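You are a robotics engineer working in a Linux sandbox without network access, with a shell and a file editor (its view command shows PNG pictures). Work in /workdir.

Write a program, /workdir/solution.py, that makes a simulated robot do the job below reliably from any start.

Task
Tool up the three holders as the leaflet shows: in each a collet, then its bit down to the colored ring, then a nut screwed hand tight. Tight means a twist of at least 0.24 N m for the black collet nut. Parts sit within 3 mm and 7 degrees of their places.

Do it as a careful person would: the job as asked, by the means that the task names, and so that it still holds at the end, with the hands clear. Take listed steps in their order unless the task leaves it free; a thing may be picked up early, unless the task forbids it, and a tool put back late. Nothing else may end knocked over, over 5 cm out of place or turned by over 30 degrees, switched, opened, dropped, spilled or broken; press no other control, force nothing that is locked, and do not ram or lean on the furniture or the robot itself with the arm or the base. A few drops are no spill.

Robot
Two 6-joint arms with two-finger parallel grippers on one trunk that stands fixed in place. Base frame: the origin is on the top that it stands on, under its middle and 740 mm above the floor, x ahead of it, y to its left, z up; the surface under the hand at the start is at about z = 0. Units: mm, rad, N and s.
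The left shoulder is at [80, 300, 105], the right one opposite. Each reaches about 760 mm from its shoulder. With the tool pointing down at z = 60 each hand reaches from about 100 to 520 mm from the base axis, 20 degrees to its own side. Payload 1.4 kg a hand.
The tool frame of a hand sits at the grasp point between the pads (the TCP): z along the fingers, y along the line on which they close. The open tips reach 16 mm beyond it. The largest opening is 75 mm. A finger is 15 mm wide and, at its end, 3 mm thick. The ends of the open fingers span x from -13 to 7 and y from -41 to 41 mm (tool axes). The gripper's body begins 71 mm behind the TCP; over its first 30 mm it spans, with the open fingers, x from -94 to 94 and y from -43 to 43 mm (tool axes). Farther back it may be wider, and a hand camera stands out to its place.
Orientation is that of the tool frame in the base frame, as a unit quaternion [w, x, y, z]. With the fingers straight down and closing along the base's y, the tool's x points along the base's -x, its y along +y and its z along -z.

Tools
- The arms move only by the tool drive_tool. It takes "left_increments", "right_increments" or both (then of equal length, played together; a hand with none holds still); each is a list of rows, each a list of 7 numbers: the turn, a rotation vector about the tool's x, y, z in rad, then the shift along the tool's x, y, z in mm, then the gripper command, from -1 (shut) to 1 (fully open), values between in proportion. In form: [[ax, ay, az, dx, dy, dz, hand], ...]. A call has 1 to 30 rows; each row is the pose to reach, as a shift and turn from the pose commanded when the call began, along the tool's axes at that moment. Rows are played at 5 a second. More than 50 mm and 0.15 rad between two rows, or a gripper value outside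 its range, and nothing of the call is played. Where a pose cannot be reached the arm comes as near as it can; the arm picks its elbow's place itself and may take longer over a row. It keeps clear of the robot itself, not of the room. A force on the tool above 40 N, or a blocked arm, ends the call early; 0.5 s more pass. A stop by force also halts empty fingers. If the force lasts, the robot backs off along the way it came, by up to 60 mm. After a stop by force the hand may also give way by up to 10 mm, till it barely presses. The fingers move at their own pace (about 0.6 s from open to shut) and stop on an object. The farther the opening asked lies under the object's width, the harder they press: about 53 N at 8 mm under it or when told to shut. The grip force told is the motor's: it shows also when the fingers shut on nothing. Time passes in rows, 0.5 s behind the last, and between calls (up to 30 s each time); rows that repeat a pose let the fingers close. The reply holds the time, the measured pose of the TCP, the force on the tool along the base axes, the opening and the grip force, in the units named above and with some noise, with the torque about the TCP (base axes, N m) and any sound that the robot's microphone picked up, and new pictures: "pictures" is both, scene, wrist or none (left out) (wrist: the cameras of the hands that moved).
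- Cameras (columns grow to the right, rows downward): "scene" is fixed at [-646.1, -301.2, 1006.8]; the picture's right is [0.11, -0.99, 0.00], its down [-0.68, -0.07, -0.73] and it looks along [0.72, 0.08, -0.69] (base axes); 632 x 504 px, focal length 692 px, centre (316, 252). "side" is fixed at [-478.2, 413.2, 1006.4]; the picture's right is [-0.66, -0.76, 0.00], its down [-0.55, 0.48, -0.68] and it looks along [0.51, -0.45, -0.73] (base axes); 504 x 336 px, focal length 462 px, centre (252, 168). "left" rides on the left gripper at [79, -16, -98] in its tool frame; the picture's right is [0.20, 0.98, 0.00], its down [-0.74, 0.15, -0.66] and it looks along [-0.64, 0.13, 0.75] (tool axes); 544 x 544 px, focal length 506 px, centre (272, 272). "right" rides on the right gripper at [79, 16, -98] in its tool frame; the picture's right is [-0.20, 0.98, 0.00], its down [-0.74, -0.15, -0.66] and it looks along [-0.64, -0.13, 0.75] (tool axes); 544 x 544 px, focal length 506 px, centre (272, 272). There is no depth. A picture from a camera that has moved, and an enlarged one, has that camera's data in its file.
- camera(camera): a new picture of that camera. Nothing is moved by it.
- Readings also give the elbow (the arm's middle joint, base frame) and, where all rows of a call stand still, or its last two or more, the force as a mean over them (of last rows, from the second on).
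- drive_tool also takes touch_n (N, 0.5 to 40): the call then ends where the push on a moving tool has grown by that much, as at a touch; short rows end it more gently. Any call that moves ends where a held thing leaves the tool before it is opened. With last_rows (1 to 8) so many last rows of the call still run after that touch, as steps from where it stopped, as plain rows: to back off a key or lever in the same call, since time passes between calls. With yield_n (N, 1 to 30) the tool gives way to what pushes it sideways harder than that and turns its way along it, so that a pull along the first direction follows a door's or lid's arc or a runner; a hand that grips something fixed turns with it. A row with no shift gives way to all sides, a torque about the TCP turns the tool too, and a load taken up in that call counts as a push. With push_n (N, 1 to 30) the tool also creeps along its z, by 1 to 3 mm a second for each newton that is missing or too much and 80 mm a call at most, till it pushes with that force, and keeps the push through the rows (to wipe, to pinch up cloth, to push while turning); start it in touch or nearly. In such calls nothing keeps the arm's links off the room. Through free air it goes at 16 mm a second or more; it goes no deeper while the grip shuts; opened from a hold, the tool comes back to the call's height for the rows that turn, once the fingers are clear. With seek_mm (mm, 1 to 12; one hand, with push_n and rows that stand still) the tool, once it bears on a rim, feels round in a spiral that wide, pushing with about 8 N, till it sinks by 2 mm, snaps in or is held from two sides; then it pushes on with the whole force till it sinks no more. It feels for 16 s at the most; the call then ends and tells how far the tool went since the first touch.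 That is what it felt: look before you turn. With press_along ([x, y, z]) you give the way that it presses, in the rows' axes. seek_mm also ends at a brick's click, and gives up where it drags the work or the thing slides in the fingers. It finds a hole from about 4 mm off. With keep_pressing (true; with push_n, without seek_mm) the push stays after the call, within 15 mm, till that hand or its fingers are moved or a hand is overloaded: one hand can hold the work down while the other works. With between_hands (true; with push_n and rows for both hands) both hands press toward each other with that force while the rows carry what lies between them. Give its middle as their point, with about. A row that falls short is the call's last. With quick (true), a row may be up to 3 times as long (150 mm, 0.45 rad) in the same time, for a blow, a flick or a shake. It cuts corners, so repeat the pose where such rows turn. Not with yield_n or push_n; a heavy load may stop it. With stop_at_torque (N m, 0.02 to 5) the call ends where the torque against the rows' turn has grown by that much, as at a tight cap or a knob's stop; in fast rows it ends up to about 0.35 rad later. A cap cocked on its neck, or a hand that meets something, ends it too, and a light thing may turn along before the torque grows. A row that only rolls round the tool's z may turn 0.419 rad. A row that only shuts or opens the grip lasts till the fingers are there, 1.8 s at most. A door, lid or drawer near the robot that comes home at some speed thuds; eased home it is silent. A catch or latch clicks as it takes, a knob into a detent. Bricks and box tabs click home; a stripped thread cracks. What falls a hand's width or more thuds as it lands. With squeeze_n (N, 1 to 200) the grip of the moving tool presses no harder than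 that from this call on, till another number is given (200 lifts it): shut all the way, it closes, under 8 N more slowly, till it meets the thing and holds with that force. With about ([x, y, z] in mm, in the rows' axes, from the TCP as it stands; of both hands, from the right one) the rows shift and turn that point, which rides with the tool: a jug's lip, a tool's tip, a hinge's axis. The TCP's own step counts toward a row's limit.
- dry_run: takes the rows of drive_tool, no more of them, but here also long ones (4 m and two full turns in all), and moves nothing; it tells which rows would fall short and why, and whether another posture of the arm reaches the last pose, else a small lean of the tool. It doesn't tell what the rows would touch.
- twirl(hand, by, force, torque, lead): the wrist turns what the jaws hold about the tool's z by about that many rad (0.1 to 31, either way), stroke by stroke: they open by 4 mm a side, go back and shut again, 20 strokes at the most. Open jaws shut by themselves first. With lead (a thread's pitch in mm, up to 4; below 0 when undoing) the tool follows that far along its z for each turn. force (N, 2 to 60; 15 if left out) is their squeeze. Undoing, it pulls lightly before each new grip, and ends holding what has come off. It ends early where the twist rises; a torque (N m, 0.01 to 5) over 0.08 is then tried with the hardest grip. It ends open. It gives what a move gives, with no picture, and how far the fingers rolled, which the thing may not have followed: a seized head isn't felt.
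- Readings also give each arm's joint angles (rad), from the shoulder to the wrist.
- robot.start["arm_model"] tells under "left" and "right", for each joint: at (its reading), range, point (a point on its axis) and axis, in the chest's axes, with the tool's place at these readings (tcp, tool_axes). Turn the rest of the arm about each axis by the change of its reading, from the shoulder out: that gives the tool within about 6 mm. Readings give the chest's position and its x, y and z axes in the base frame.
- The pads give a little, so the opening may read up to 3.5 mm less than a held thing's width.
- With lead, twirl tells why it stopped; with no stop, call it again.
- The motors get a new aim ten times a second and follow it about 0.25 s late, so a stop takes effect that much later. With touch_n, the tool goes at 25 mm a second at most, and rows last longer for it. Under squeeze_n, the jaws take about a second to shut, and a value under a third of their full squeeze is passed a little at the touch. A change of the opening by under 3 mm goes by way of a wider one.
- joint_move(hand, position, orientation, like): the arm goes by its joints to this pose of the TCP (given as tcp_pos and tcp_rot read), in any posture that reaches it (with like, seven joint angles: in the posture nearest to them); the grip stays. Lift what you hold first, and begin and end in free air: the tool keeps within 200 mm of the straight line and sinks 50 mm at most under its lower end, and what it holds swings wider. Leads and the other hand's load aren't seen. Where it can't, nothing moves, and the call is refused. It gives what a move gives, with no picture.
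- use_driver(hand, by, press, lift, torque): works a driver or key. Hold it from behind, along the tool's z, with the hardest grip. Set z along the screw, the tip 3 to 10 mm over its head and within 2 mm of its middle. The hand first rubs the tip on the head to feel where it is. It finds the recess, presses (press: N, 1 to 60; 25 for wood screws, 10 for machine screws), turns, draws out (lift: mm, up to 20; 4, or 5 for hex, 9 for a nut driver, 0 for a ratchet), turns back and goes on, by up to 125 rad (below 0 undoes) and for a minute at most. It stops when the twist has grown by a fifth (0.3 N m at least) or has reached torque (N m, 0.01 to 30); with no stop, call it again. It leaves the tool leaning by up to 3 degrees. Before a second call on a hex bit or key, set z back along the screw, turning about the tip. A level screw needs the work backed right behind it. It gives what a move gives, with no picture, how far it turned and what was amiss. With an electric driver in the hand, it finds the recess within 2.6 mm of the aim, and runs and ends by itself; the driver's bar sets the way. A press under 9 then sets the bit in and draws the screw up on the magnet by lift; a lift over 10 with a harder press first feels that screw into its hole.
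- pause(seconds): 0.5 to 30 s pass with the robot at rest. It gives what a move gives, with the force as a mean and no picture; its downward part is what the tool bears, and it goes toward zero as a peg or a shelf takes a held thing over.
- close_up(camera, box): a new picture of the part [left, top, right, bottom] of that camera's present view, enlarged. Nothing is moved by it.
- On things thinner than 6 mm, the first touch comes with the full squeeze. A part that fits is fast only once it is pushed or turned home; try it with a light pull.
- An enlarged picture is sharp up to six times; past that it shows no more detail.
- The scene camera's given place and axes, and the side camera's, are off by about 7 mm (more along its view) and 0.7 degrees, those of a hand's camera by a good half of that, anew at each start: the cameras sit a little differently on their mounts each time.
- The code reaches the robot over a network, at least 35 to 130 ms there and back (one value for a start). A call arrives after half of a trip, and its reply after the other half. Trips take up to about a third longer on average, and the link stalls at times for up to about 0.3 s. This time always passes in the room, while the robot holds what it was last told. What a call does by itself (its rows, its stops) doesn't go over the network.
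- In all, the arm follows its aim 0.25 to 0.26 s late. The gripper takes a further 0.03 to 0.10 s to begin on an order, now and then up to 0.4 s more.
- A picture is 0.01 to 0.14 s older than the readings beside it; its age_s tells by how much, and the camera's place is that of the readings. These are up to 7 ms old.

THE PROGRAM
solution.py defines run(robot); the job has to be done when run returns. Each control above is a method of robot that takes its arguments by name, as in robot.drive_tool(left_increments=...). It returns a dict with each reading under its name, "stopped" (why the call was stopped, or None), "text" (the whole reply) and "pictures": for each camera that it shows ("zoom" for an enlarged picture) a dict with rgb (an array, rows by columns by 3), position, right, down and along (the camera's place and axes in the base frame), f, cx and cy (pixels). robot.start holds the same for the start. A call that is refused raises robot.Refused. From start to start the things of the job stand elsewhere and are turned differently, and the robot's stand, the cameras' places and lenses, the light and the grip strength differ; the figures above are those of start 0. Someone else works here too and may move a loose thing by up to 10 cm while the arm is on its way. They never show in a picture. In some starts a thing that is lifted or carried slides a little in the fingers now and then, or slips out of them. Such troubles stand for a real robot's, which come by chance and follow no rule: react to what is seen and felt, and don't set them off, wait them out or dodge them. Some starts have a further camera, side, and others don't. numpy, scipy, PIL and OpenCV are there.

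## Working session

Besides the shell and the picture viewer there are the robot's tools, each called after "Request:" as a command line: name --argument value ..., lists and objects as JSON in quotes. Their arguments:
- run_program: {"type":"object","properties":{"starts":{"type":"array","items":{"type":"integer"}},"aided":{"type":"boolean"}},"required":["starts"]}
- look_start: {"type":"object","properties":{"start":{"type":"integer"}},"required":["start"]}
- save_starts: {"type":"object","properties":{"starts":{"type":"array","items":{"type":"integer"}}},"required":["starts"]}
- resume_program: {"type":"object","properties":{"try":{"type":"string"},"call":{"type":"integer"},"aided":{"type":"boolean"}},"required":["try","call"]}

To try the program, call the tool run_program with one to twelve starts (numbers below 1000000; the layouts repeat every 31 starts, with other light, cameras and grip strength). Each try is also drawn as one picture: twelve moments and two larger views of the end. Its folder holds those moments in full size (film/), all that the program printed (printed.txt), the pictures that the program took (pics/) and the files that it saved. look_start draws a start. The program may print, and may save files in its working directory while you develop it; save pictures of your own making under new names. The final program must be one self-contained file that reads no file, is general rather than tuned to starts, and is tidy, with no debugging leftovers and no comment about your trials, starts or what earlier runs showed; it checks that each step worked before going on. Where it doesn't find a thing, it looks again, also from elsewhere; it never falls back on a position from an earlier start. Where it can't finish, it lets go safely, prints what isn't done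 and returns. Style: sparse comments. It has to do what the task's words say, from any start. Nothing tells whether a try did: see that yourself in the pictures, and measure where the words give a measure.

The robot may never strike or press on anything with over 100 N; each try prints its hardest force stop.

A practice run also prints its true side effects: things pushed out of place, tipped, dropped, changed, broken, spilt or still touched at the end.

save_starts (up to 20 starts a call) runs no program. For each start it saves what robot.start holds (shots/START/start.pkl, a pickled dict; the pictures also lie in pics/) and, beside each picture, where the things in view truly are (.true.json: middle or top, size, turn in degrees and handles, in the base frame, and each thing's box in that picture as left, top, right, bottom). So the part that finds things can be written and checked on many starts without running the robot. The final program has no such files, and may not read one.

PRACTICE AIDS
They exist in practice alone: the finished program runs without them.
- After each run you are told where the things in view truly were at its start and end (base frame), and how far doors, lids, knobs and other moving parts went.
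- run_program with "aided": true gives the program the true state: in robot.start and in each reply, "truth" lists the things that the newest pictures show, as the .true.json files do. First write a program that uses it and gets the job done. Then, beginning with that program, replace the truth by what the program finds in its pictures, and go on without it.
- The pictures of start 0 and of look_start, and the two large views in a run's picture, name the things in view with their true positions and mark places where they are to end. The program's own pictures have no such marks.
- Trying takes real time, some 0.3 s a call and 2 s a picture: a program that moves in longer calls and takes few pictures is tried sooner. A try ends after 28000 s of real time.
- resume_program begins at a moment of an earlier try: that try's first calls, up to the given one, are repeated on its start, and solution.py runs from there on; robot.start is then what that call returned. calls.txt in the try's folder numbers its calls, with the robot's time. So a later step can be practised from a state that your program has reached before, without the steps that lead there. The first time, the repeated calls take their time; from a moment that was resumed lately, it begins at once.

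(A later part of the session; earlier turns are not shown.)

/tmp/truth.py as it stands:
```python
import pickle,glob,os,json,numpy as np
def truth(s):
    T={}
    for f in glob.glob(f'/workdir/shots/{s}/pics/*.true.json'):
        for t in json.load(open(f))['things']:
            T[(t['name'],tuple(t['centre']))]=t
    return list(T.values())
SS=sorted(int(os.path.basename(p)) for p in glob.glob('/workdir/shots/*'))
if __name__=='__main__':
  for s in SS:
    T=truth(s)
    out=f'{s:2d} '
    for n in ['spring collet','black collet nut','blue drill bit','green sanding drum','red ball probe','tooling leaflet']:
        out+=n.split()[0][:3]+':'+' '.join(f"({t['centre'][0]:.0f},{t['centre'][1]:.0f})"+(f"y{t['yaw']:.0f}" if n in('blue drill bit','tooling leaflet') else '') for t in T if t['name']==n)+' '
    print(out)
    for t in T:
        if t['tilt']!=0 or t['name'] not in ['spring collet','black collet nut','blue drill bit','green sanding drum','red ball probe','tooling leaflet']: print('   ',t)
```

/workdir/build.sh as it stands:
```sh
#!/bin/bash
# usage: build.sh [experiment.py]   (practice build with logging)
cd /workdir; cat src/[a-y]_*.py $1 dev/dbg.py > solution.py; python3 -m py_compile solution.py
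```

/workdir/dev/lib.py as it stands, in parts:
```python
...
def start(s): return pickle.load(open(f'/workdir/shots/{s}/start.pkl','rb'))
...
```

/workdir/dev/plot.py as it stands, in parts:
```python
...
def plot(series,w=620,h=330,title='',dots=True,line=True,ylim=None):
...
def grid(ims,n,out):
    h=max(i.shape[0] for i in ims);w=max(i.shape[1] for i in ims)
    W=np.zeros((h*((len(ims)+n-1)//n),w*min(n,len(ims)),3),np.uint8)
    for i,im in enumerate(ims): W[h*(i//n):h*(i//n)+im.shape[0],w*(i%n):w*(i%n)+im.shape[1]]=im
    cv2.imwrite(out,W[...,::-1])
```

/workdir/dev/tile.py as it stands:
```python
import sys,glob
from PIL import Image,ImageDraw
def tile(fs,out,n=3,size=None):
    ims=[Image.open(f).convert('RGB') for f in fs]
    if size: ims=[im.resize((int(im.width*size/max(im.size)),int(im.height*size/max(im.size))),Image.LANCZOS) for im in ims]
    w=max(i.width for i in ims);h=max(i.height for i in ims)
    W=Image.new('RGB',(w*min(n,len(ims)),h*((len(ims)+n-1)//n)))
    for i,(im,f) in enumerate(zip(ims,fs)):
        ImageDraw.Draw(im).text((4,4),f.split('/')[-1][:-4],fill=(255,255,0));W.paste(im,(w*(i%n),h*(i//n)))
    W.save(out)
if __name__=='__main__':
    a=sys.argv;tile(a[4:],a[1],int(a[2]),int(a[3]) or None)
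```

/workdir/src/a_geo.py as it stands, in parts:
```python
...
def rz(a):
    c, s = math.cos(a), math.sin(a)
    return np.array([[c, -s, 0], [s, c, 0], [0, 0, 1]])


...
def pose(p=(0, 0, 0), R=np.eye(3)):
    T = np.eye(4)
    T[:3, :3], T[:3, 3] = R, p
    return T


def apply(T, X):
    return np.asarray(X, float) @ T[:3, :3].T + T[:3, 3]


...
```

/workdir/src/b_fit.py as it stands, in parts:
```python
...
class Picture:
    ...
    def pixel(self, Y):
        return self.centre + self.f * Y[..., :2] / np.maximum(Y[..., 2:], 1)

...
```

```bash
cd /workdir && grep -v "joints allow a turn about the tool's z of: \[[-0-9., ]*\]\"\]$" runs/011_start1/printed.txt | grep -v close_up | cut -c1-200 | sed -n 12,175p
```

```text
look 25 call 7 t 11.9 tcp [128.31 -90.02  59.42] gap 50.0 F [1.4 2.1 0.9] M [-0.03  0.08  0.03] cmd-q [ 3.71 -8.75 -0.36 -8.67  6.69  8.49]
  base [128.4  -86.37   0.37]
True 1
after glide [-1.17 -0.18 -0.3 ]
True 1 [-0.5  -0.41 -0.33]
gripped call 11 t 17.3 tcp [127.49 -88.07  35.85] gap 19.1 F [-0.7 -2.2  0.4] M [0.01 0.01 0.01] cmd-q [ 0.    0.04 -0.02  0.03 -0.38 -0.33]
  moved [ 0.05 -0.01  0.  ]
   fit#4 call 11 nb=1 score 0.88 n 169 moved [ 0.23 -0.34  0.42] [0.18 0.25 0.28] |u| 0.7
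   in hand [-0.65 -0.08 11.17] axis [-0.13 -0.01 -0.99] world [128.23 -86.17  24.84] [ 0.01 -0.    1.  ]
     truth spring collet [129.0, -87.0, 113.0] 0 [98.0, 129.0] -122.0
   fit#5 call 14 nb=1 score 0.88 n 324 moved [ 0.02  0.02 -0.17] [-0.15 -0.04 -0.05] |u| 0.2
   in hand [-0.56 -0.04 11.03] axis [-0.12 -0.01 -0.99] world [ 355.74 -160.19  127.96] [0. 0. 1.]
   fit#6 call 14 nb=4 score 0.83 n 988 moved [ 1.8  -0.4  -0.04] [ 0.02  0.16 -0.02] |u| 1.5
     truth spring collet [357.0, -162.0, 119.0] 0 [103.0, 134.0] -169.0
base [ 356.25 -157.94   -0.13]
True 7 [-0.14 -0.36 82.64]
   fit#7 call 24 nb=1 score 0.88 n 331 moved [-0.02  0.03  0.02] [-0.07 -0.23 -0.25] |u| 0.4
   in hand [-0.59 -0.07 11.02] axis [-0.12 -0.   -0.99] world [ 356.11 -158.3   107.52] [-0.    0.01  1.  ]
   fit#8 call 24 nb=4 score 0.84 n 904 moved [-0.43 -0.13 -0.04] [-0.01  0.05  0.09] |u| 0.5
     truth spring collet [357.0, -158.0, 98.0] 0 [82.0, 114.0] -168.0
base [ 356.66 -159.29   -0.06]
True 3 [-0.13  0.35 82.46]
down -17 call 29 t 37.9 tcp [ 354.73 -160.76   99.56] gap 19.1 F [2.1 0.5 1.4] M [-0.04  0.04 -0.03] cmd-q [ -0.14   2.17   8.24 -10.77  -5.03  -2.86]
[ -0.05  -0.92 -14.25]
down -24 call 30 t 39.4 tcp [ 354.36 -160.87   95.39] gap 19.1 F [4.6 2.2 6.6] M [-0.12  0.15 -0.02] cmd-q [  1.05   2.86  18.55 -24.02  -2.54  -2.58]
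[ -0.52  -0.98 -18.42]
     truth spring collet [357.0, -159.0, 73.0] 0 [57.0, 88.0] -169.0
   fit#9 call 33 nb=5 score 0.75 n 1378 moved [-0.49 -0.45 -0.15] [-0.56  0.07  0.12] |u| 1.7
   fit#10 call 33 nb=1 score 0.77 n 478 moved [ 0.01  0.07 -0.35] [0.11 0.03 0.03] |u| 0.9
local [-85.12  -0.18  88.29] [0. 0. 1.]
   fit#11 call 35 nb=6 score 0.96 n 466 moved [-1.41  1.23 -0.42] [-0.12 -0.01  0.4 ] |u| 1.1
look 85 call 35 t 45.9 tcp [256.63   6.7  126.84] gap 36.4 F [-2.1 -1.  -2.6] M [0.03 0.03 0.07] cmd-q [-4.78  1.23 -9.38  3.11 10.15 10.34]
  base [262.14   6.62  26.61]
   fit#12 call 36 nb=6 score 0.94 n 467 moved [ 0.73  0.12 -0.41] [-0.05  0.14  0.12] |u| 0.8
look 45 call 36 t 47.7 tcp [259.04   3.22  88.97] gap 36.4 F [1.6 1.8 1.2] M [-0.05  0.05  0.02] cmd-q [  0.21  -2.31  -0.48 -11.85   5.94   0.87]
  base [261.6    6.97  26.49]
True 1
after glide [-1.44 -1.1  -0.18]
True 2 [-0.02 -0.88 -0.34]
gripped call 41 t 54.7 tcp [260.53   5.05  44.51] gap 10.4 F [-0.8  0.1  0.8] M [-0.01  0.01  0.01] cmd-q [-0.32  0.09  0.16 -0.06  0.52 -1.72]
  moved [-0.21  0.19  0.07]
   fit#13 call 41 nb=1 score 0.54 n 94 moved [-0.31 -0.07 -0.15] [0.19 0.07 0.08] |u| 0.5
   in hand [-0.2  -0.07 13.13] axis [-0.14 -0.   -0.99] world [261.7    6.64  31.53] [0. 0. 1.]
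lift call 42 t 57.6 tcp [259.87   3.37  72.58] gap 10.4 F [1.9 1.5 1.2] M [-0.04  0.02 -0.01] cmd-q [  0.71 -11.07 -13.13   8.9    0.19   0.36]
   fit#14 call 45 nb=1 score 0.82 n 159 moved [-0.02  0.06 -0.08] [-0.19 -0.   -0.01] |u| 0.2
   in hand [ 1.89 -0.08 27.89] axis [-0.14  0.   -0.99] world [ 356.15 -161.52  113.63] [0.01 0.   1.  ]
     truth blue drill bit [357.0, -163.0, 133.0] 0 [99.0, 167.0] -76.0
   fit#15 call 45 nb=5 score 0.81 n 1112 moved [ 0.81 -0.62  0.32] [-0.38  0.15 -0.05] |u| 1.5
   fit#16 call 45 nb=1 score 0.81 n 310 moved [-0.    0.08 -0.45] [0. 0. 0.] |u| 0.7
local [-85.14  -0.25  88.36] [0. 0. 1.]
base [ 355.77 -158.15   -0.2 ]
True 1 [-0.21 -0.01 90.69]
   fit#17 call 49 nb=1 score 0.83 n 159 moved [ 0.    0.33 -0.23] [-1.03  0.   -0.04] |u| 0.8
   in hand [ 1.8 -0.1 27.5] axis [-0.12  0.   -0.99] world [ 355.57 -158.35  105.17] [-0.02 -0.01  1.  ]
     truth blue drill bit [356.0, -159.0, 124.0] 0 [90.0, 158.0] -75.0
   fit#18 call 49 nb=5 score 0.82 n 1101 moved [ 0.26 -0.64  0.2 ] [-0.36  0.1  -0.1 ] |u| 1.3
   fit#19 call 49 nb=1 score 0.83 n 324 moved [ 0.01  0.04 -0.26] [0.02 0.01 0.01] |u| 0.4
local [-85.09  -0.14  88.2 ] [0. 0. 1.]
base [ 355.83 -158.5    -0.32]
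False 10 [-0.74  0.38 91.99]
down -6 call 61 t 78.8 tcp [ 354.61 -159.48  125.66] gap 10.4 F [2.6 1.4 2.3] M [-0.02  0.   -0.02] cmd-q [ 1.98  3.2   2.82 -2.81  1.77  1.24]
[ 0.19 -0.23 -4.33]
     truth blue drill bit [357.0, -159.0, 117.0] 1 [83.0, 151.0] -75.0
down -15 call 62 t 81.0 tcp [ 354.75 -159.28  116.3 ] gap 10.4 F [1.9 1.2 1.2] M [-0.04  0.05 -0.03] cmd-q [ 1.39  2.39  2.38 -1.74  1.53  1.5 ]
[  0.33  -0.04 -13.69]
     truth blue drill bit [357.0, -159.0, 108.0] 1 [74.0, 142.0] -75.0
down -23 call 63 t 83.0 tcp [ 354.25 -159.02  107.1 ] gap 10.4 F [-0.3  0.2 -0.3] M [-0.03  0.02  0.01] cmd-q [ 0.02  3.71 -3.94  3.37  1.3  -0.13]
[ -0.17   0.22 -22.89]
     truth blue drill bit [357.0, -159.0, 99.0] 1 [65.0, 133.0] -75.0
down -28 call 64 t 84.5 tcp [ 354.4  -158.69  106.39] gap 10.4 F [3.4 0.5 5.9] M [-0.01  0.    0.02] cmd-q [ -0.38   4.62  12.03 -12.52   1.6   -0.13]
[  0.     0.58 -23.6 ]
     truth blue drill bit [357.0, -159.0, 98.0] 1 [64.0, 132.0] -75.0
     truth blue drill bit [357.0, -159.0, 98.0] 0 [64.0, 132.0] -75.0
     truth spring collet [357.0, -159.0, 73.0] 0 [57.0, 88.0] -168.0
   fit#20 call 67 nb=6 score 0.73 n 1281 moved [ 0.49 -0.14  0.15] [ 0.2  -0.11 -0.07] |u| 0.8
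   fit#21 call 67 nb=1 score 0.76 n 281 moved [ 0.05  0.06 -0.37] [0.04 0.08 0.09] |u| 0.9
local [-85.15  -0.18 100.29] [ 0. -0.  1.]
   fit#22 call 69 nb=1 score 0.85 n 169 moved [ 0.18 -0.19 -1.25] [ 0.09 -0.    0.03] |u| 0.6
look 70 call 69 t 91.8 tcp [ 420.04 -360.53   89.45] gap 59.8 F [-0.1  0.6  0.1] M [-0.06  0.01 -0.06] cmd-q [ -4.93  -9.4    7.92 -10.98 -11.32 -12.38]
  base [ 421.25 -360.65    0.43]
   fit#23 call 70 nb=1 score 0.93 n 163 moved [-0.13  0.07 -0.96] [0.14 0.   0.04] |u| 0.8
look 28 call 70 t 93.5 tcp [ 420.43 -359.66   51.92] gap 59.8 F [ 2.4 -0.2  0.8] M [0.   0.06 0.  ] cmd-q [ -4.02  -7.63  22.29 -24.25  -3.93  -5.7 ]
  base [ 420.94 -360.67    0.4 ]
True 1
after glide [-1.43 -0.91  1.66]
True 1 [ 0.35  0.21 -0.8 ]
gripped call 74 t 99.3 tcp [ 419.77 -360.58   20.39] gap 34.2 F [-0.2  0.4 -0.4] M [-0.03 -0.02 -0.04] cmd-q [ 0.18 -0.01  0.02  0.02 -0.07  0.06]
  moved [-0.   -0.08  0.  ]
   fit#24 call 74 nb=1 score 0.94 n 143 moved [-0.05 -0.32 -0.38] [0.24 0.02 0.03] |u| 0.4
   in hand [ 0.02 -0.05  5.03] axis [-0.14  0.   -0.99] world [ 420.45 -360.61   15.41] [ 0. -0.  1.]
   fit#25 call 77 nb=1 score 0.90 n 270 moved [-0.03  0.01 -0.19] [ 0.03 -0.04 -0.05] |u| 0.1
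   in hand [ 0.14 -0.06  4.88] axis [-0.14  0.   -0.99] world [ 353.98 -154.83  157.01] [ 0.01 -0.    1.  ]
     truth black collet nut [353.0, -154.0, 152.0] 0 [142.0, 163.0] 22.0
   fit#26 call 77 nb=6 score 0.77 n 1091 moved [-1.36  0.32  0.45] [ 0.01 -0.44 -0.06] |u| 1.8
   fit#27 call 77 nb=2 score 0.71 n 380 moved [ 0.05  0.1  -0.45] [0.06 0.   0.01] |u| 0.8
local [-85.17  -0.22 100.37] [0. 0. 1.]
base [ 357.06 -159.84    0.27]
True 4 [  0.22  -0.07 137.5 ]
   fit#28 call 84 nb=1 score 0.87 n 247 moved [-0.   -0.04  0.02] [ 0.03 -0.01 -0.01] |u| 0.0
   in hand [ 0.16 -0.06  4.93] axis [-0.14  0.   -0.99] world [ 357.28 -159.92  133.64] [-0.  0.  1.]
     truth black collet nut [357.0, -160.0, 129.0] 0 [118.0, 140.0] 21.0
   fit#29 call 84 nb=6 score 0.74 n 1067 moved [-0.12 -0.13  0.52] [ 0.01 -0.12 -0.04] |u| 0.6
   fit#30 call 84 nb=2 score 0.63 n 326 moved [ 0.09  0.21 -0.95] [ 0.09 -0.   -0.  ] |u| 1.5
local [-85.36  -0.46 100.79] [0. 0. 1.]
base [ 356.32 -158.86    0.38]
True 2 [  0.15   0.41 137.17]
down 92 call 88 t 117.9 tcp [ 354.44 -159.07  110.31] gap 34.2 F [ 0.   0.  -0.4] M [-0.02  0.04  0.07] cmd-q [ 0.45 -2.45 -5.17  0.24  5.37  3.42]
[-1.54  0.02 90.02]
     truth black collet nut [355.0, -159.0, 101.0] 0 [90.0, 112.0] 21.0
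down 80 call 89 t 119.7 tcp [ 354.37 -158.78  100.59] gap 34.2 F [2.  1.2 1. ] M [-0.01  0.05  0.01] cmd-q [-0.28  1.   -0.14 -4.65  5.4   2.79]
[-1.54  0.34 80.31]
     truth black collet nut [356.0, -159.0, 91.0] 0 [80.0, 102.0] 21.0
down 75 call 90 t 121.1 tcp [ 354.8  -159.09   96.68] gap 34.2 F [ 0.3 -0.7  1.7] M [-0.02  0.08  0.02] cmd-q [-0.04  1.78  3.32 -7.47  1.97 -0.96]
[-1.06 -0.01 76.4 ]
     truth black collet nut [357.0, -159.0, 88.0] 0 [77.0, 98.0] 17.0
down 71 call 91 t 122.4 tcp [ 355.29 -159.55   96.33] gap 34.2 F [2.1 1.  5.4] M [-0.21  0.13  0.04] cmd-q [  1.81   2.76  16.63 -21.31   1.9    0.76]
[-0.56 -0.47 76.05]
     truth black collet nut [357.0, -159.0, 87.0] 0 [77.0, 98.0] 17.0
stroke 0 None call 93 t 125.5 tcp [ 356.03 -158.69   96.53] gap 34.2 F [5.6 3.1 5.2] M [-0.22  0.43  0.15] cmd-q [ -7.77 -15.82  21.6   15.24  14.46  43.47]
[ 0.13 -0.3  76.25] q6 1.3538839989009326
     truth black collet nut [357.0, -159.0, 87.0] 0 [77.0, 98.0] -62.0
   back [ 0.15 -1.54 72.39]
grip call 96 t 133.2 tcp [ 357.13 -161.14   92.54] gap 33.5 F [-0.5 -0.5  0. ] M [-0.06  0.06  0.  ] cmd-q [ 1.47  0.17 -0.79  1.84 -0.09  2.  ]
stroke 1 None call 97 t 138.5 tcp [ 355.47 -158.19   92.  ] gap 33.5 F [7.7 4.6 5.4] M [-0.58  0.71  0.12] cmd-q [-13.77 -15.68  19.16  16.22   7.12  39.5 ]
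[-0.38  0.06 71.73] q6 1.3579992822158153
     truth black collet nut [357.0, -159.0, 87.0] 0 [76.0, 97.0] 140.0
   back [ 1.54 -2.33 65.76]
grip call 100 t 146.7 tcp [ 357.78 -162.47   85.96] gap 34.2 F [-1.3  0.7 -0.3] M [-0.01 -0.11 -0.01] cmd-q [ 1.78  0.06 -0.48 -1.51 -0.39 -0.22]
stroke 2 None call 101 t 152.1 tcp [ 355.21 -158.02   85.68] gap 34.2 F [7.4 4.5 3.7] M [-0.43  0.4   0.09] cmd-q [ -8.06 -18.06  21.96  13.08  19.65  46.88]
[-0.8   0.44 65.39] q6 1.3508556369223002
     truth black collet nut [357.0, -159.0, 86.0] 0 [75.0, 96.0] -18.0
   back [ 1.76 -1.41 62.39]
grip call 104 t 159.8 tcp [ 357.03 -161.2    82.27] gap 34.2 F [ 1.8 -0.3  0.1] M [0.   0.12 0.01] cmd-q [-0.52 -0.04 -1.66 -3.37 -0.05  0.04]
stroke 3 None call 105 t 165.1 tcp [ 355.31 -157.75   81.77] gap 34.2 F [5.3 2.7 3.5] M [-0.1   0.28  0.11] cmd-q [ -8.78 -17.38  20.33  15.03  19.32  43.51]
[-0.68  0.71 61.49] q6 1.354366035727747
     truth black collet nut [357.0, -159.0, 85.0] 0 [75.0, 96.0] -176.0
   back [ 0.91 -1.58 57.54]
grip call 108 t 173.3 tcp [ 356.98 -161.54   77.41] gap 33.5 F [-1.3 -1.1 -0.4] M [ 0.04 -0.04  0.02] cmd-q [ 1.36 -0.69 -0.91 -1.5   0.18 -0.63]
stroke 4 None call 109 t 178.7 tcp [ 355.31 -157.82   76.91] gap 33.5 F [5.  4.9 4.2] M [-0.12  0.16  0.08] cmd-q [ -7.03 -20.92  24.26  11.32  22.51  48.83]
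[-0.77  0.66 56.62] q6 1.3492277182223373
     truth black collet nut [357.0, -159.0, 85.0] 0 [74.0, 95.0] 25.0
   back [-0.58 -1.51 52.1 ]
grip call 112 t 186.4 tcp [ 356.72 -160.25   72.35] gap 32.8 F [ 0.3 -0.2  0. ] M [ 0.    0.08 -0.02] cmd-q [-0.2   0.03 -0.11  4.01 -0.03  0.2 ]
stroke 5 None call 113 t 192.1 tcp [ 356.02 -158.78   72.08] gap 32.8 F [5.9 3.1 2.3] M [-0.12 -0.02  0.12] cmd-q [ -8.85 -22.45  27.91   7.52  12.08  44.38]
[-0.01 -0.49 51.8 ] q6 1.3538652213553608
     truth black collet nut [357.0, -159.0, 84.0] 0 [73.0, 94.0] -133.0
   back [ 0.66 -2.4  47.83]
grip call 116 t 199.8 tcp [ 357.46 -162.55   68.16] gap 33.1 F [0.7 0.7 1.1] M [-0.01  0.06 -0.03] cmd-q [ 1.81 -0.29  0.34 -0.62 -1.96 -0.12]
stroke 6 None call 117 t 207.3 tcp [ 355.11 -157.84   68.07] gap 33.1 F [4.5 3.7 2.8] M [ 0.1  -0.16  0.2 ] cmd-q [ -9.4  -12.7   16.61  16.55  17.75  38.11]
[-0.81  0.62 47.79] q6 1.360289067289972
     truth black collet nut [357.0, -159.0, 83.0] 0 [73.0, 94.0] 69.0
   back [ 1.08 -1.42 47.89]
grip call 120 t 215.5 tcp [ 357.05 -161.52   68.31] gap 33.1 F [ 0.9 -0.4 -0.1] M [-0.01  0.08  0.05] cmd-q [ 1.45  0.31  0.11 -2.83 -0.24  0.04]
stroke 7 None call 121 t 221.7 tcp [ 355.42 -157.91   68.12] gap 33.1 F [8.  4.6 3.9] M [-0.37  0.63  0.18] cmd-q [ -8.27 -18.44  22.93  11.5   19.09  42.55]
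[-0.6   0.54 47.84] q6 1.3558493199791062
     truth black collet nut [357.0, -159.0, 83.0] 0 [72.0, 93.0] -89.0
   back [ 1.46 -1.62 47.87]
grip call 124 t 229.4 tcp [ 357.26 -161.78   68.19] gap 32.4 F [-1.9 -2.   1.1] M [-0.03 -0.13 -0.01] cmd-q [ 1.55 -0.1   0.23 -3.89  0.19  1.19]
stroke 8 None call 125 t 236.4 tcp [ 355.49 -158.3    68.01] gap 32.4 F [7.5 4.  3.8] M [-0.31  0.58  0.17] cmd-q [-10.77 -15.01  19.4   16.32  12.6   49.41]
[-0.4   0.05 47.73] q6 1.3489966058330025
     truth black collet nut [357.0, -159.0, 82.0] 0 [71.0, 92.0] 113.0
   back [ 2.17 -0.9  47.91]
grip call 128 t 244.6 tcp [ 357.35 -161.78   68.32] gap 33.1 F [2.6 1.1 2.3] M [-0.18  0.32 -0.01] cmd-q [ 2.82  0.43 -0.1  -6.46  0.31 -1.9 ]
  !! 129 drive_tool stopped in row 18 (right hand): the torque grew by the amount asked; the commanded pose is now the measured one ["right joints allow a turn about the tool's z of: [1.571, -2.793]",
```

View /workdir/runs/011_start1/film.png

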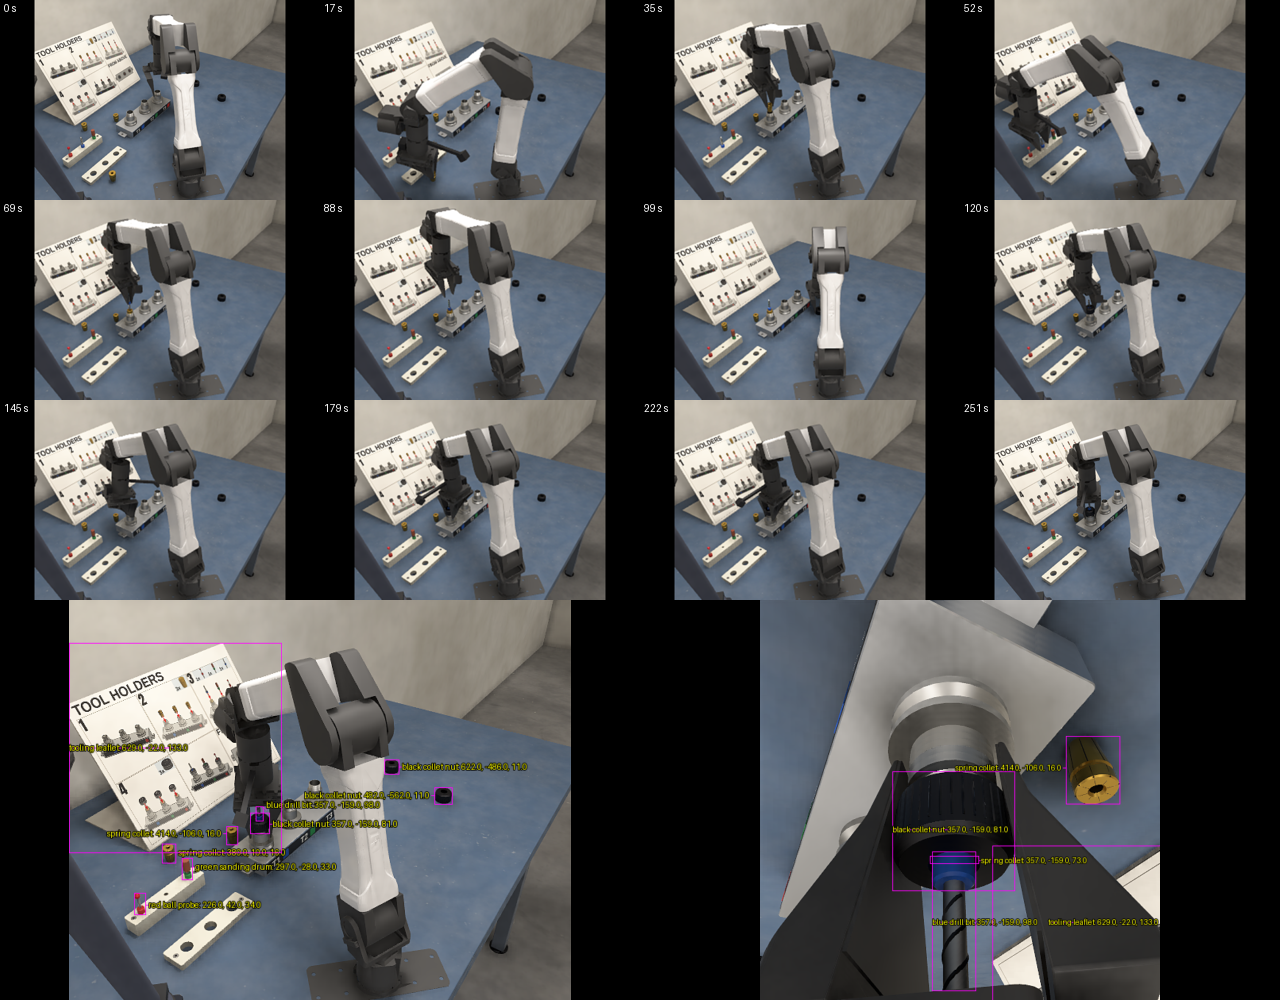

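```bash
cd /workdir && tail -5 runs/011_start1/calls.txt | cut -c1-200; cat > dev/x7.py <<'E'
def run(robot):
    def show(r, tag):
        t = [x for x in r.get('truth') or [] if 'nut' in x['name'] and x['centre'][2] > 30]
        print(tag, 'q', np.array(r['right_joint angles'])[[0, 1, 3, 4, 5, 6]] * 1000, 'F', r['right_force'], 'M', r['right_moment'], 'gap', r['right_finger_gap'], r['right_finger_force'], [(x['yaw'], x['foot_top_z']) for x in t])
    axis = np.array([-0.139, 0, -0.99])
    def rows(a): return [[*(-axis * a * k).tolist(), 0, 0, 0, -1] for k in (.5, 1, 1, 1, 1)]
    for k in range(14):
        r = robot.drive_tool(right_increments=rows(.03), pictures='wrist'); show(r, k)
E
./build.sh dev/x7.py
```

```text
127 243.1 s drive_tool
128 244.6 s drive_tool
129 249.4 s drive_tool
130 250.1 s joint_move
131 250.9 s drive_tool
```

Request:
resume_program --try "011_start1" --call 129 --aided true

```text
start 1: the program ran to its end; ended at 271 s after 14 calls; force stops 0; side effects: th nut1 is still touched; th drill is still touched; picture: runs/012_start1/film.png
truly, at the start (base frame, mm): spring collet middle [130.0, -86.0, 16.0], turned -122.0 degrees; spring collet middle [414.0, -106.0, 16.0], turned 51.0 degrees; spring collet middle [380.0, 10.0, 16.0], turned 4.0 degrees; blue drill bit middle [262.0, 7.0, 36.0], turned -45.0 degrees; green sanding drum middle [297.0, -28.0, 33.0], turned -45.0 degrees; red ball probe middle [226.0, 42.0, 34.0], turned -45.0 degrees; black collet nut middle [622.0, -486.0, 11.0], turned -136.0 degrees; black collet nut middle [422.0, -361.0, 11.0], turned -4.0 degrees; black collet nut middle [482.0, -562.0, 11.0], turned -95.0 degrees; tooling leaflet middle [629.0, -22.0, 133.0], turned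 -42.0 degrees
truly, at the end (base frame, mm): spring collet middle [357.0, -159.0, 72.0], turned 147.0 degrees; spring collet middle [414.0, -106.0, 16.0], turned 51.0 degrees; spring collet middle [380.0, 10.0, 16.0], turned 4.0 degrees; blue drill bit middle [357.0, -159.0, 98.0], turned 108.0 degrees; green sanding drum middle [297.0, -28.0, 33.0], turned -45.0 degrees; red ball probe middle [226.0, 42.0, 34.0], turned -45.0 degrees; black collet nut middle [622.0, -486.0, 11.0], turned -136.0 degrees; black collet nut middle [357.0, -159.0, 81.0], turned -6.0 degrees; black collet nut middle [482.0, -562.0, 11.0], turned -95.0 degrees; tooling leaflet middle [629.0, -22.0, 133.0], turned -42.0 degrees
0 q [ 410.  208. 1801.  955. 1614.  571.] F [1.2, 0.5, 0.3] M [-0.33, 0.05, -0.03] gap 32.8 57.5 [(3.0, [71.0, 92.0])]
1 q [ 410.  208. 1801.  955. 1616.  572.] F [-0.1, 1.0, -0.2] M [-0.18, 0.0, 0.12] gap 32.8 58.5 [(3.0, [71.0, 92.0])]
2 q [ 410.  208. 1801.  955. 1616.  578.] F [1.7, -0.4, 0.1] M [0.07, -0.05, 0.33] gap 32.8 58.1 [(2.0, [71.0, 92.0])]
3 q [ 408.  208. 1801.  956. 1618.  586.] F [-0.5, -1.1, -0.8] M [0.24, 0.02, 0.51] gap 32.8 57.8 [(2.0, [71.0, 92.0])]
4 q [ 408.  208. 1801.  960. 1621.  618.] F [-0.2, -1.5, -0.1] M [0.17, -0.04, 0.49] gap 32.8 56.9 [(2.0, [71.0, 92.0])]
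5 q [ 407.  208. 1801.  963. 1625.  644.] F [0.7, 0.4, 1.7] M [-0.03, 0.0, 0.5] gap 32.8 56.2 [(1.0, [71.0, 92.0])]
6 q [ 407.  208. 1801.  965. 1628.  661.] F [2.7, -0.8, 2.5] M [0.24, -0.01, 0.61] gap 32.8 55.7 [(0.0, [71.0, 92.0])]
7 q [ 405.  208. 1801.  967. 1628.  686.] F [1.7, -0.5, 0.6] M [0.05, -0.05, 0.56] gap 32.4 55.4 [(0.0, [71.0, 92.0])]
8 q [ 403.  206. 1803.  969. 1632.  714.] F [2.2, -0.2, 2.2] M [0.13, -0.1, 0.62] gap 32.4 55.0 [(-1.0, [71.0, 92.0])]
9 q [ 403.  206. 1803.  972. 1635.  740.] F [2.2, -1.1, 2.8] M [0.12, -0.04, 0.68] gap 32.4 54.4 [(-2.0, [71.0, 92.0])]
10 q [ 401.  206. 1803.  974. 1637.  759.] F [1.8, 0.2, 1.9] M [0.03, 0.1, 0.74] gap 32.4 54.2 [(-3.0, [71.0, 92.0])]
11 q [ 401.  206. 1803.  976. 1641.  782.] F [2.6, -0.8, 0.0] M [0.09, -0.05, 0.78] gap 32.4 54.7 [(-4.0, [71.0, 92.0])]
12 q [ 401.  206. 1803.  979. 1644.  808.] F [2.5, -0.5, 1.9] M [0.12, -0.03, 0.87] gap 32.4 54.8 [(-5.0, [71.0, 92.0])]
13 q [ 400.  206. 1803.  983. 1646.  831.] F [2.7, 0.1, 1.6] M [-0.03, -0.02, 0.91] gap 32.4 54.9 [(-6.0, [71.0, 92.0])]
calls 14 time 271.3
```

```bash
cd /workdir && sed -i 's/range(14)/range(20)/; s/rows(.03)/rows(.08)/' dev/x7.py && ./build.sh dev/x7.py
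```

```text
(no output)
```

Request:
resume_program --try "011_start1" --call 129 --aided true

```text
start 1: the program ran to its end; ended at 280 s after 20 calls; force stops 0; side effects: th nut1 is still touched; picture: runs/013_start1/film.png
truly, at the start (base frame, mm): spring collet middle [130.0, -86.0, 16.0], turned -122.0 degrees; spring collet middle [414.0, -106.0, 16.0], turned 51.0 degrees; spring collet middle [380.0, 10.0, 16.0], turned 4.0 degrees; blue drill bit middle [262.0, 7.0, 36.0], turned -45.0 degrees; green sanding drum middle [297.0, -28.0, 33.0], turned -45.0 degrees; red ball probe middle [226.0, 42.0, 34.0], turned -45.0 degrees; black collet nut middle [622.0, -486.0, 11.0], turned -136.0 degrees; black collet nut middle [422.0, -361.0, 11.0], turned -4.0 degrees; black collet nut middle [482.0, -562.0, 11.0], turned -95.0 degrees; tooling leaflet middle [629.0, -22.0, 133.0], turned -42.0 degrees
truly, at the end (base frame, mm): spring collet middle [357.0, -159.0, 72.0], turned 147.0 degrees; spring collet middle [414.0, -106.0, 16.0], turned 51.0 degrees; spring collet middle [380.0, 10.0, 16.0], turned 4.0 degrees; blue drill bit middle [357.0, -159.0, 98.0], turned 107.0 degrees; green sanding drum middle [297.0, -28.0, 33.0], turned -45.0 degrees; red ball probe middle [226.0, 42.0, 34.0], turned -45.0 degrees; black collet nut middle [622.0, -486.0, 11.0], turned -136.0 degrees; black collet nut middle [357.0, -159.0, 81.0], turned -20.0 degrees; black collet nut middle [482.0, -562.0, 11.0], turned -95.0 degrees; tooling leaflet middle [629.0, -22.0, 133.0], turned -42.0 degrees
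 [0.8, -0.4, 0.4] M [0.13, -0.01, 0.44] gap 32.8 55.8 [(2.0, [71.0, 92.0])]
2 q [ 405.  208. 1801.  967. 1628.  688.] F [1.6, 0.8, 2.3] M [0.11, -0.04, 0.66] gap 32.4 54.7 [(0.0, [71.0, 92.0])]
3 q [ 401.  206. 1801.  972. 1637.  749.] F [3.0, 0.6, 2.3] M [0.09, -0.13, 0.73] gap 32.4 54.1 [(-2.0, [71.0, 92.0])]
4 q [ 400.  206. 1801.  981. 1644.  813.] F [2.8, 0.0, 2.2] M [0.2, -0.11, 0.88] gap 32.4 54.6 [(-5.0, [71.0, 92.0])]
5 q [ 400.  206. 1801.  990. 1653.  887.] F [3.7, -0.8, 2.2] M [0.18, -0.04, 0.97] gap 32.4 55.6 [(-8.0, [71.0, 92.0])]
6 q [ 398.  206. 1803.  998. 1660.  946.] F [3.7, -1.3, 1.9] M [0.16, -0.12, 1.16] gap 32.8 56.2 [(-10.0, [71.0, 92.0])]
7 q [ 396.  202. 1805. 1005. 1663. 1007.] F [5.8, 0.9, 4.0] M [0.05, 0.0, 1.25] gap 32.8 57.2 [(-12.0, [71.0, 92.0])]
8 q [ 396.  201. 1808. 1011. 1669. 1070.] F [5.6, 0.3, 3.5] M [0.05, 0.06, 1.44] gap 32.8 57.7 [(-15.0, [71.0, 92.0])]
9 q [ 396.  195. 1815. 1030. 1670. 1215.] F [4.4, 1.7, 2.9] M [0.12, -0.14, 0.81] gap 33.5 57.9 [(-15.0, [71.0, 92.0])]
10 q [ 394.  194. 1817. 1035. 1670. 1265.] F [4.3, 1.9, 2.3] M [-0.02, -0.05, 1.16] gap 33.1 58.2 [(-16.0, [71.0, 92.0])]
11 q [ 394.  194. 1819. 1040. 1670. 1311.] F [5.5, -0.7, 3.2] M [0.09, 0.06, 1.48] gap 33.1 58.0 [(-16.0, [71.0, 92.0])]
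12 q [ 393.  192. 1819. 1066. 1665. 1491.] F [2.9, 3.3, 2.7] M [-0.18, -0.14, 0.45] gap 32.8 56.9 [(-18.0, [71.0, 92.0])]
13 q [ 394.  190. 1822. 1072. 1663. 1548.] F [5.0, 4.7, 3.7] M [-0.27, -0.02, 0.65] gap 32.8 56.5 [(-18.0, [71.0, 92.0])]
14 q [ 393.  187. 1827. 1072. 1660. 1588.] F [5.3, 3.6, 3.1] M [-0.1, 0.05, 1.0] gap 32.8 55.9 [(-18.0, [71.0, 92.0])]
15 q [ 391.  182. 1833. 1079. 1662. 1672.] F [4.5, 2.4, 2.4] M [-0.08, 0.09, 1.03] gap 33.1 57.8 [(-18.0, [71.0, 92.0])]
16 q [ 389.  182. 1833. 1091. 1663. 1749.] F [4.3, 2.2, 2.7] M [-0.09, -0.05, 1.09] gap 33.1 58.2 [(-19.0, [71.0, 92.0])]
17 q [ 391.  180. 1834. 1101. 1667. 1829.] F [6.2, 0.5, 3.6] M [-0.02, 0.06, 1.17] gap 33.1 58.0 [(-19.0, [71.0, 92.0])]
18 q [ 393.  169. 1847. 1100. 1667. 1901.] F [7.2, 1.4, 2.8] M [-0.11, 0.25, 1.29] gap 33.1 58.0 [(-20.0, [71.0, 92.0])]
  !! 20 drive_tool None ['right hand out of reach, approached as far as the arm can: row 2 (row 2: joint 6 at its end (1 is at the shoulder); short by 2.0 mm and 0.052 rad)', "right joints allow a turn about the tool's z of: [0.0, -4.189]"]
19 q [ 391.  169. 1847. 1101. 1665. 1915.] F [5.6, 1.8, 3.2] M [-0.16, 0.0, 1.3] gap 33.1 57.6 [(-20.0, [71.0, 92.0])]
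calls 20 time 280.1
```

```bash
cd /workdir && cat dev/plot.py && python3 dev/tile.py v/a.png 6 320 $(for s in 1 3 6 7 8 9 10 11 12 13 14 15 16 17 18 19 20 21 22 23 24 25 26 27 28 29 30 31 33 35; do echo shots/$s/pics/000_scene.png; done)
```

```text
import numpy as np,cv2
COL=[(200,0,0),(0,130,0),(0,0,220),(180,120,0),(150,0,150),(0,140,140),(0,0,0)]
def plot(series,w=620,h=330,title='',dots=True,line=True,ylim=None):
    im=np.full((h,w,3),255,np.uint8)
    X=np.concatenate([np.asarray(s[0],float) for s in series]);Y=np.concatenate([np.asarray(s[1],float) for s in series])
    x0,x1,y0,y1=X.min(),X.max()+1e-9,Y.min(),Y.max()+1e-9
    if ylim: y0,y1=ylim
    f=lambda x,y:(int(55+(x-x0)/(x1-x0)*(w-65)),int(h-22-(y-y0)/(y1-y0)*(h-42)))
    for t in np.linspace(0,1,7):
        y=y0+t*(y1-y0);cv2.line(im,f(x0,y),f(x1,y),(225,225,225));cv2.putText(im,f'{y:.3g}',(2,f(x0,y)[1]+4),0,0.38,(0,0,0))
        x=x0+t*(x1-x0);cv2.line(im,f(x,y0),f(x,y1),(225,225,225));cv2.putText(im,f'{x:.3g}',(f(x,y0)[0]-15,h-6),0,0.38,(0,0,0))
    for k,s in enumerate(series):
        P=[f(x,y) for x,y in zip(s[0],s[1])]
        if line: cv2.polylines(im,[np.array(P)],False,COL[k%7],1,cv2.LINE_AA)
        if dots:
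            for p in P: cv2.circle(im,p,2,COL[k%7],-1)
    cv2.putText(im,title,(60,14),0,0.45,(0,0,0));return im
def grid(ims,n,out):
    h=max(i.shape[0] for i in ims);w=max(i.shape[1] for i in ims)
    W=np.zeros((h*((len(ims)+n-1)//n),w*min(n,len(ims)),3),np.uint8)
    for i,im in enumerate(ims): W[h*(i//n):h*(i//n)+im.shape[0],w*(i%n):w*(i%n)+im.shape[1]]=im
    cv2.imwrite(out,W[...,::-1])
```

View /workdir/v/a.png

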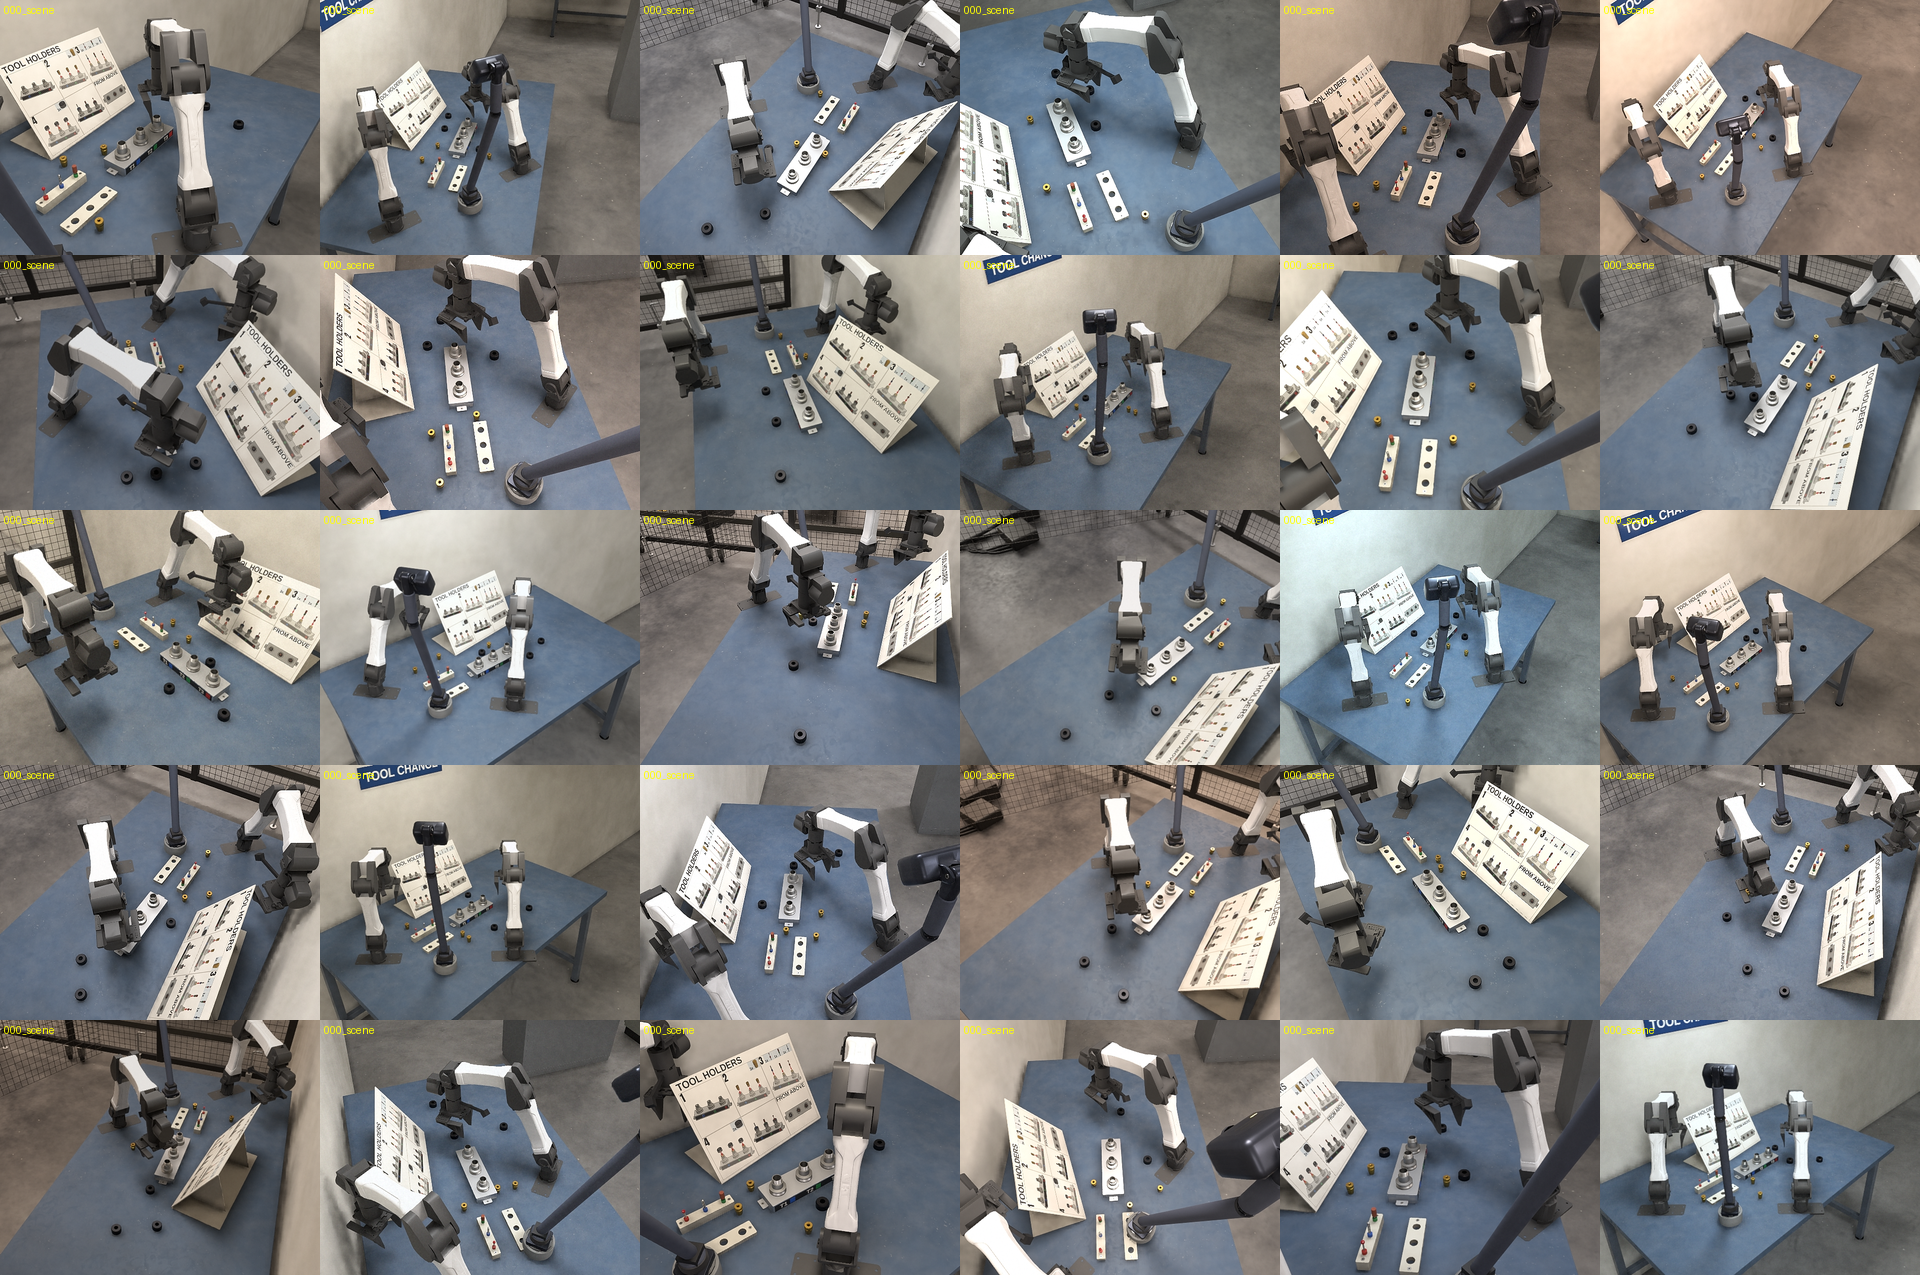

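```bash
cd /workdir/dev && cat > t7.py <<'E'
from lib import *
from truth import *
ims=[]
for s in (1,26,31):
    S=start(s);pic=Picture(S['pictures']['scene']);L=[t for t in truth(s) if 'leaflet' in t['name']][0]
    T=pose((*L['centre'][:2],0),rz(math.radians(L['yaw'])))
    u,v=np.meshgrid(np.arange(-260,260.),np.arange(370,-40,-1.))
    X=np.stack([u,-96.5+v*193/327.8,v*265/327.8],-1)
    uv=pic.pixel(apply(inv(pic.pose)@T,X)).astype(np.float32)-.5
    im=cv2.remap(pic.rgb,uv,None,cv2.INTER_CUBIC);cv2.rectangle(im,(50,42),(470,370),(255,0,0));ims.append(im)
plot.grid(ims,3,'/workdir/v/a.png')
import collections
D=collections.defaultdict(list)
for s in SS:
  S=start(s)
  for cam in S['pictures']:
    rgb=S['pictures'][cam]['rgb'];L=np.log(cv2.GaussianBlur(rgb.astype(np.float32),(0,0),.8)+10)
    br=L[...,2]-L[...,0];m=(br>np.percentile(br,88)-.15)
    tab=np.median(L[m],0);D['table '+cam[0]].append([tab[0]-tab[1],tab[2]-tab[1],tab[1]])
    for t in json.load(open(f'/workdir/shots/{s}/pics/000_{cam}.true.json'))['things']:
        if 'box' not in t or cam not in('scene','side'): continue
        l,tp,r,b=t['box'];P=(L[tp:b,l:r]-tab).reshape(-1,3)
        if len(P)<20: continue
        F=np.c_[P[:,0]-P[:,1],P[:,2]-P[:,1],P[:,1]]
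        key={'spr':F[:,1],'bla':F[:,2],'blu':-F[:,1]+F[:,0],'gre':F[:,0]+F[:,1],'red':-F[:,0],'too':-F[:,2]}[t['name'][:3]]
        D[t['name']].append(F[np.argsort(key)[:max(4,len(F)//(5 if t['name'][:3] in('spr','bla','too') else 30))]].mean(0))
for k,v in D.items(): print(k,len(v),np.percentile(v,[0,10,50,90,100],axis=0).T.round(2).tolist())
E
python3 t7.py
```

```text
table s 74 [[-0.24, -0.14, -0.11, -0.08, -0.03], [0.07, 0.1, 0.12, 0.16, 0.19], [4.58, 4.64, 4.79, 4.89, 4.96]]
spring collet 211 [[0.15, 0.26, 0.32, 0.36, 0.39], [-0.95, -0.89, -0.8, -0.65, -0.3], [-1.03, -0.32, -0.12, 0.1, 0.45]]
blue drill bit 54 [[-0.21, -0.16, -0.04, 0.08, 0.13], [-0.12, 0.08, 0.24, 0.36, 0.39], [-0.51, -0.47, -0.27, -0.08, 0.32]]
red ball probe 57 [[0.52, 0.68, 0.88, 1.11, 1.22], [-0.32, -0.27, -0.23, -0.1, -0.01], [-0.86, -0.73, -0.51, -0.27, -0.08]]
black collet nut 191 [[0.0, 0.03, 0.06, 0.09, 0.16], [-0.14, -0.05, -0.02, 0.01, 0.03], [-2.02, -1.81, -1.56, -1.24, -0.48]]
tooling leaflet 74 [[0.03, 0.1, 0.13, 0.15, 0.21], [-0.19, -0.19, -0.17, -0.15, -0.13], [0.58, 0.65, 0.74, 0.81, 0.85]]
table r 37 [[-0.22, -0.17, -0.13, -0.1, -0.08], [0.1, 0.1, 0.14, 0.17, 0.22], [4.52, 4.7, 4.8, 4.96, 5.06]]
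table l 37 [[-0.18, -0.15, -0.11, -0.05, 0.04], [-0.09, 0.09, 0.13, 0.15, 0.18], [4.33, 4.53, 4.73, 4.89, 5.06]]
green sanding drum 59 [[-0.53, -0.46, -0.21, 0.04, 0.12], [-0.72, -0.66, -0.54, -0.44, -0.34], [-0.93, -0.35, -0.17, 0.01, 0.16]]
```

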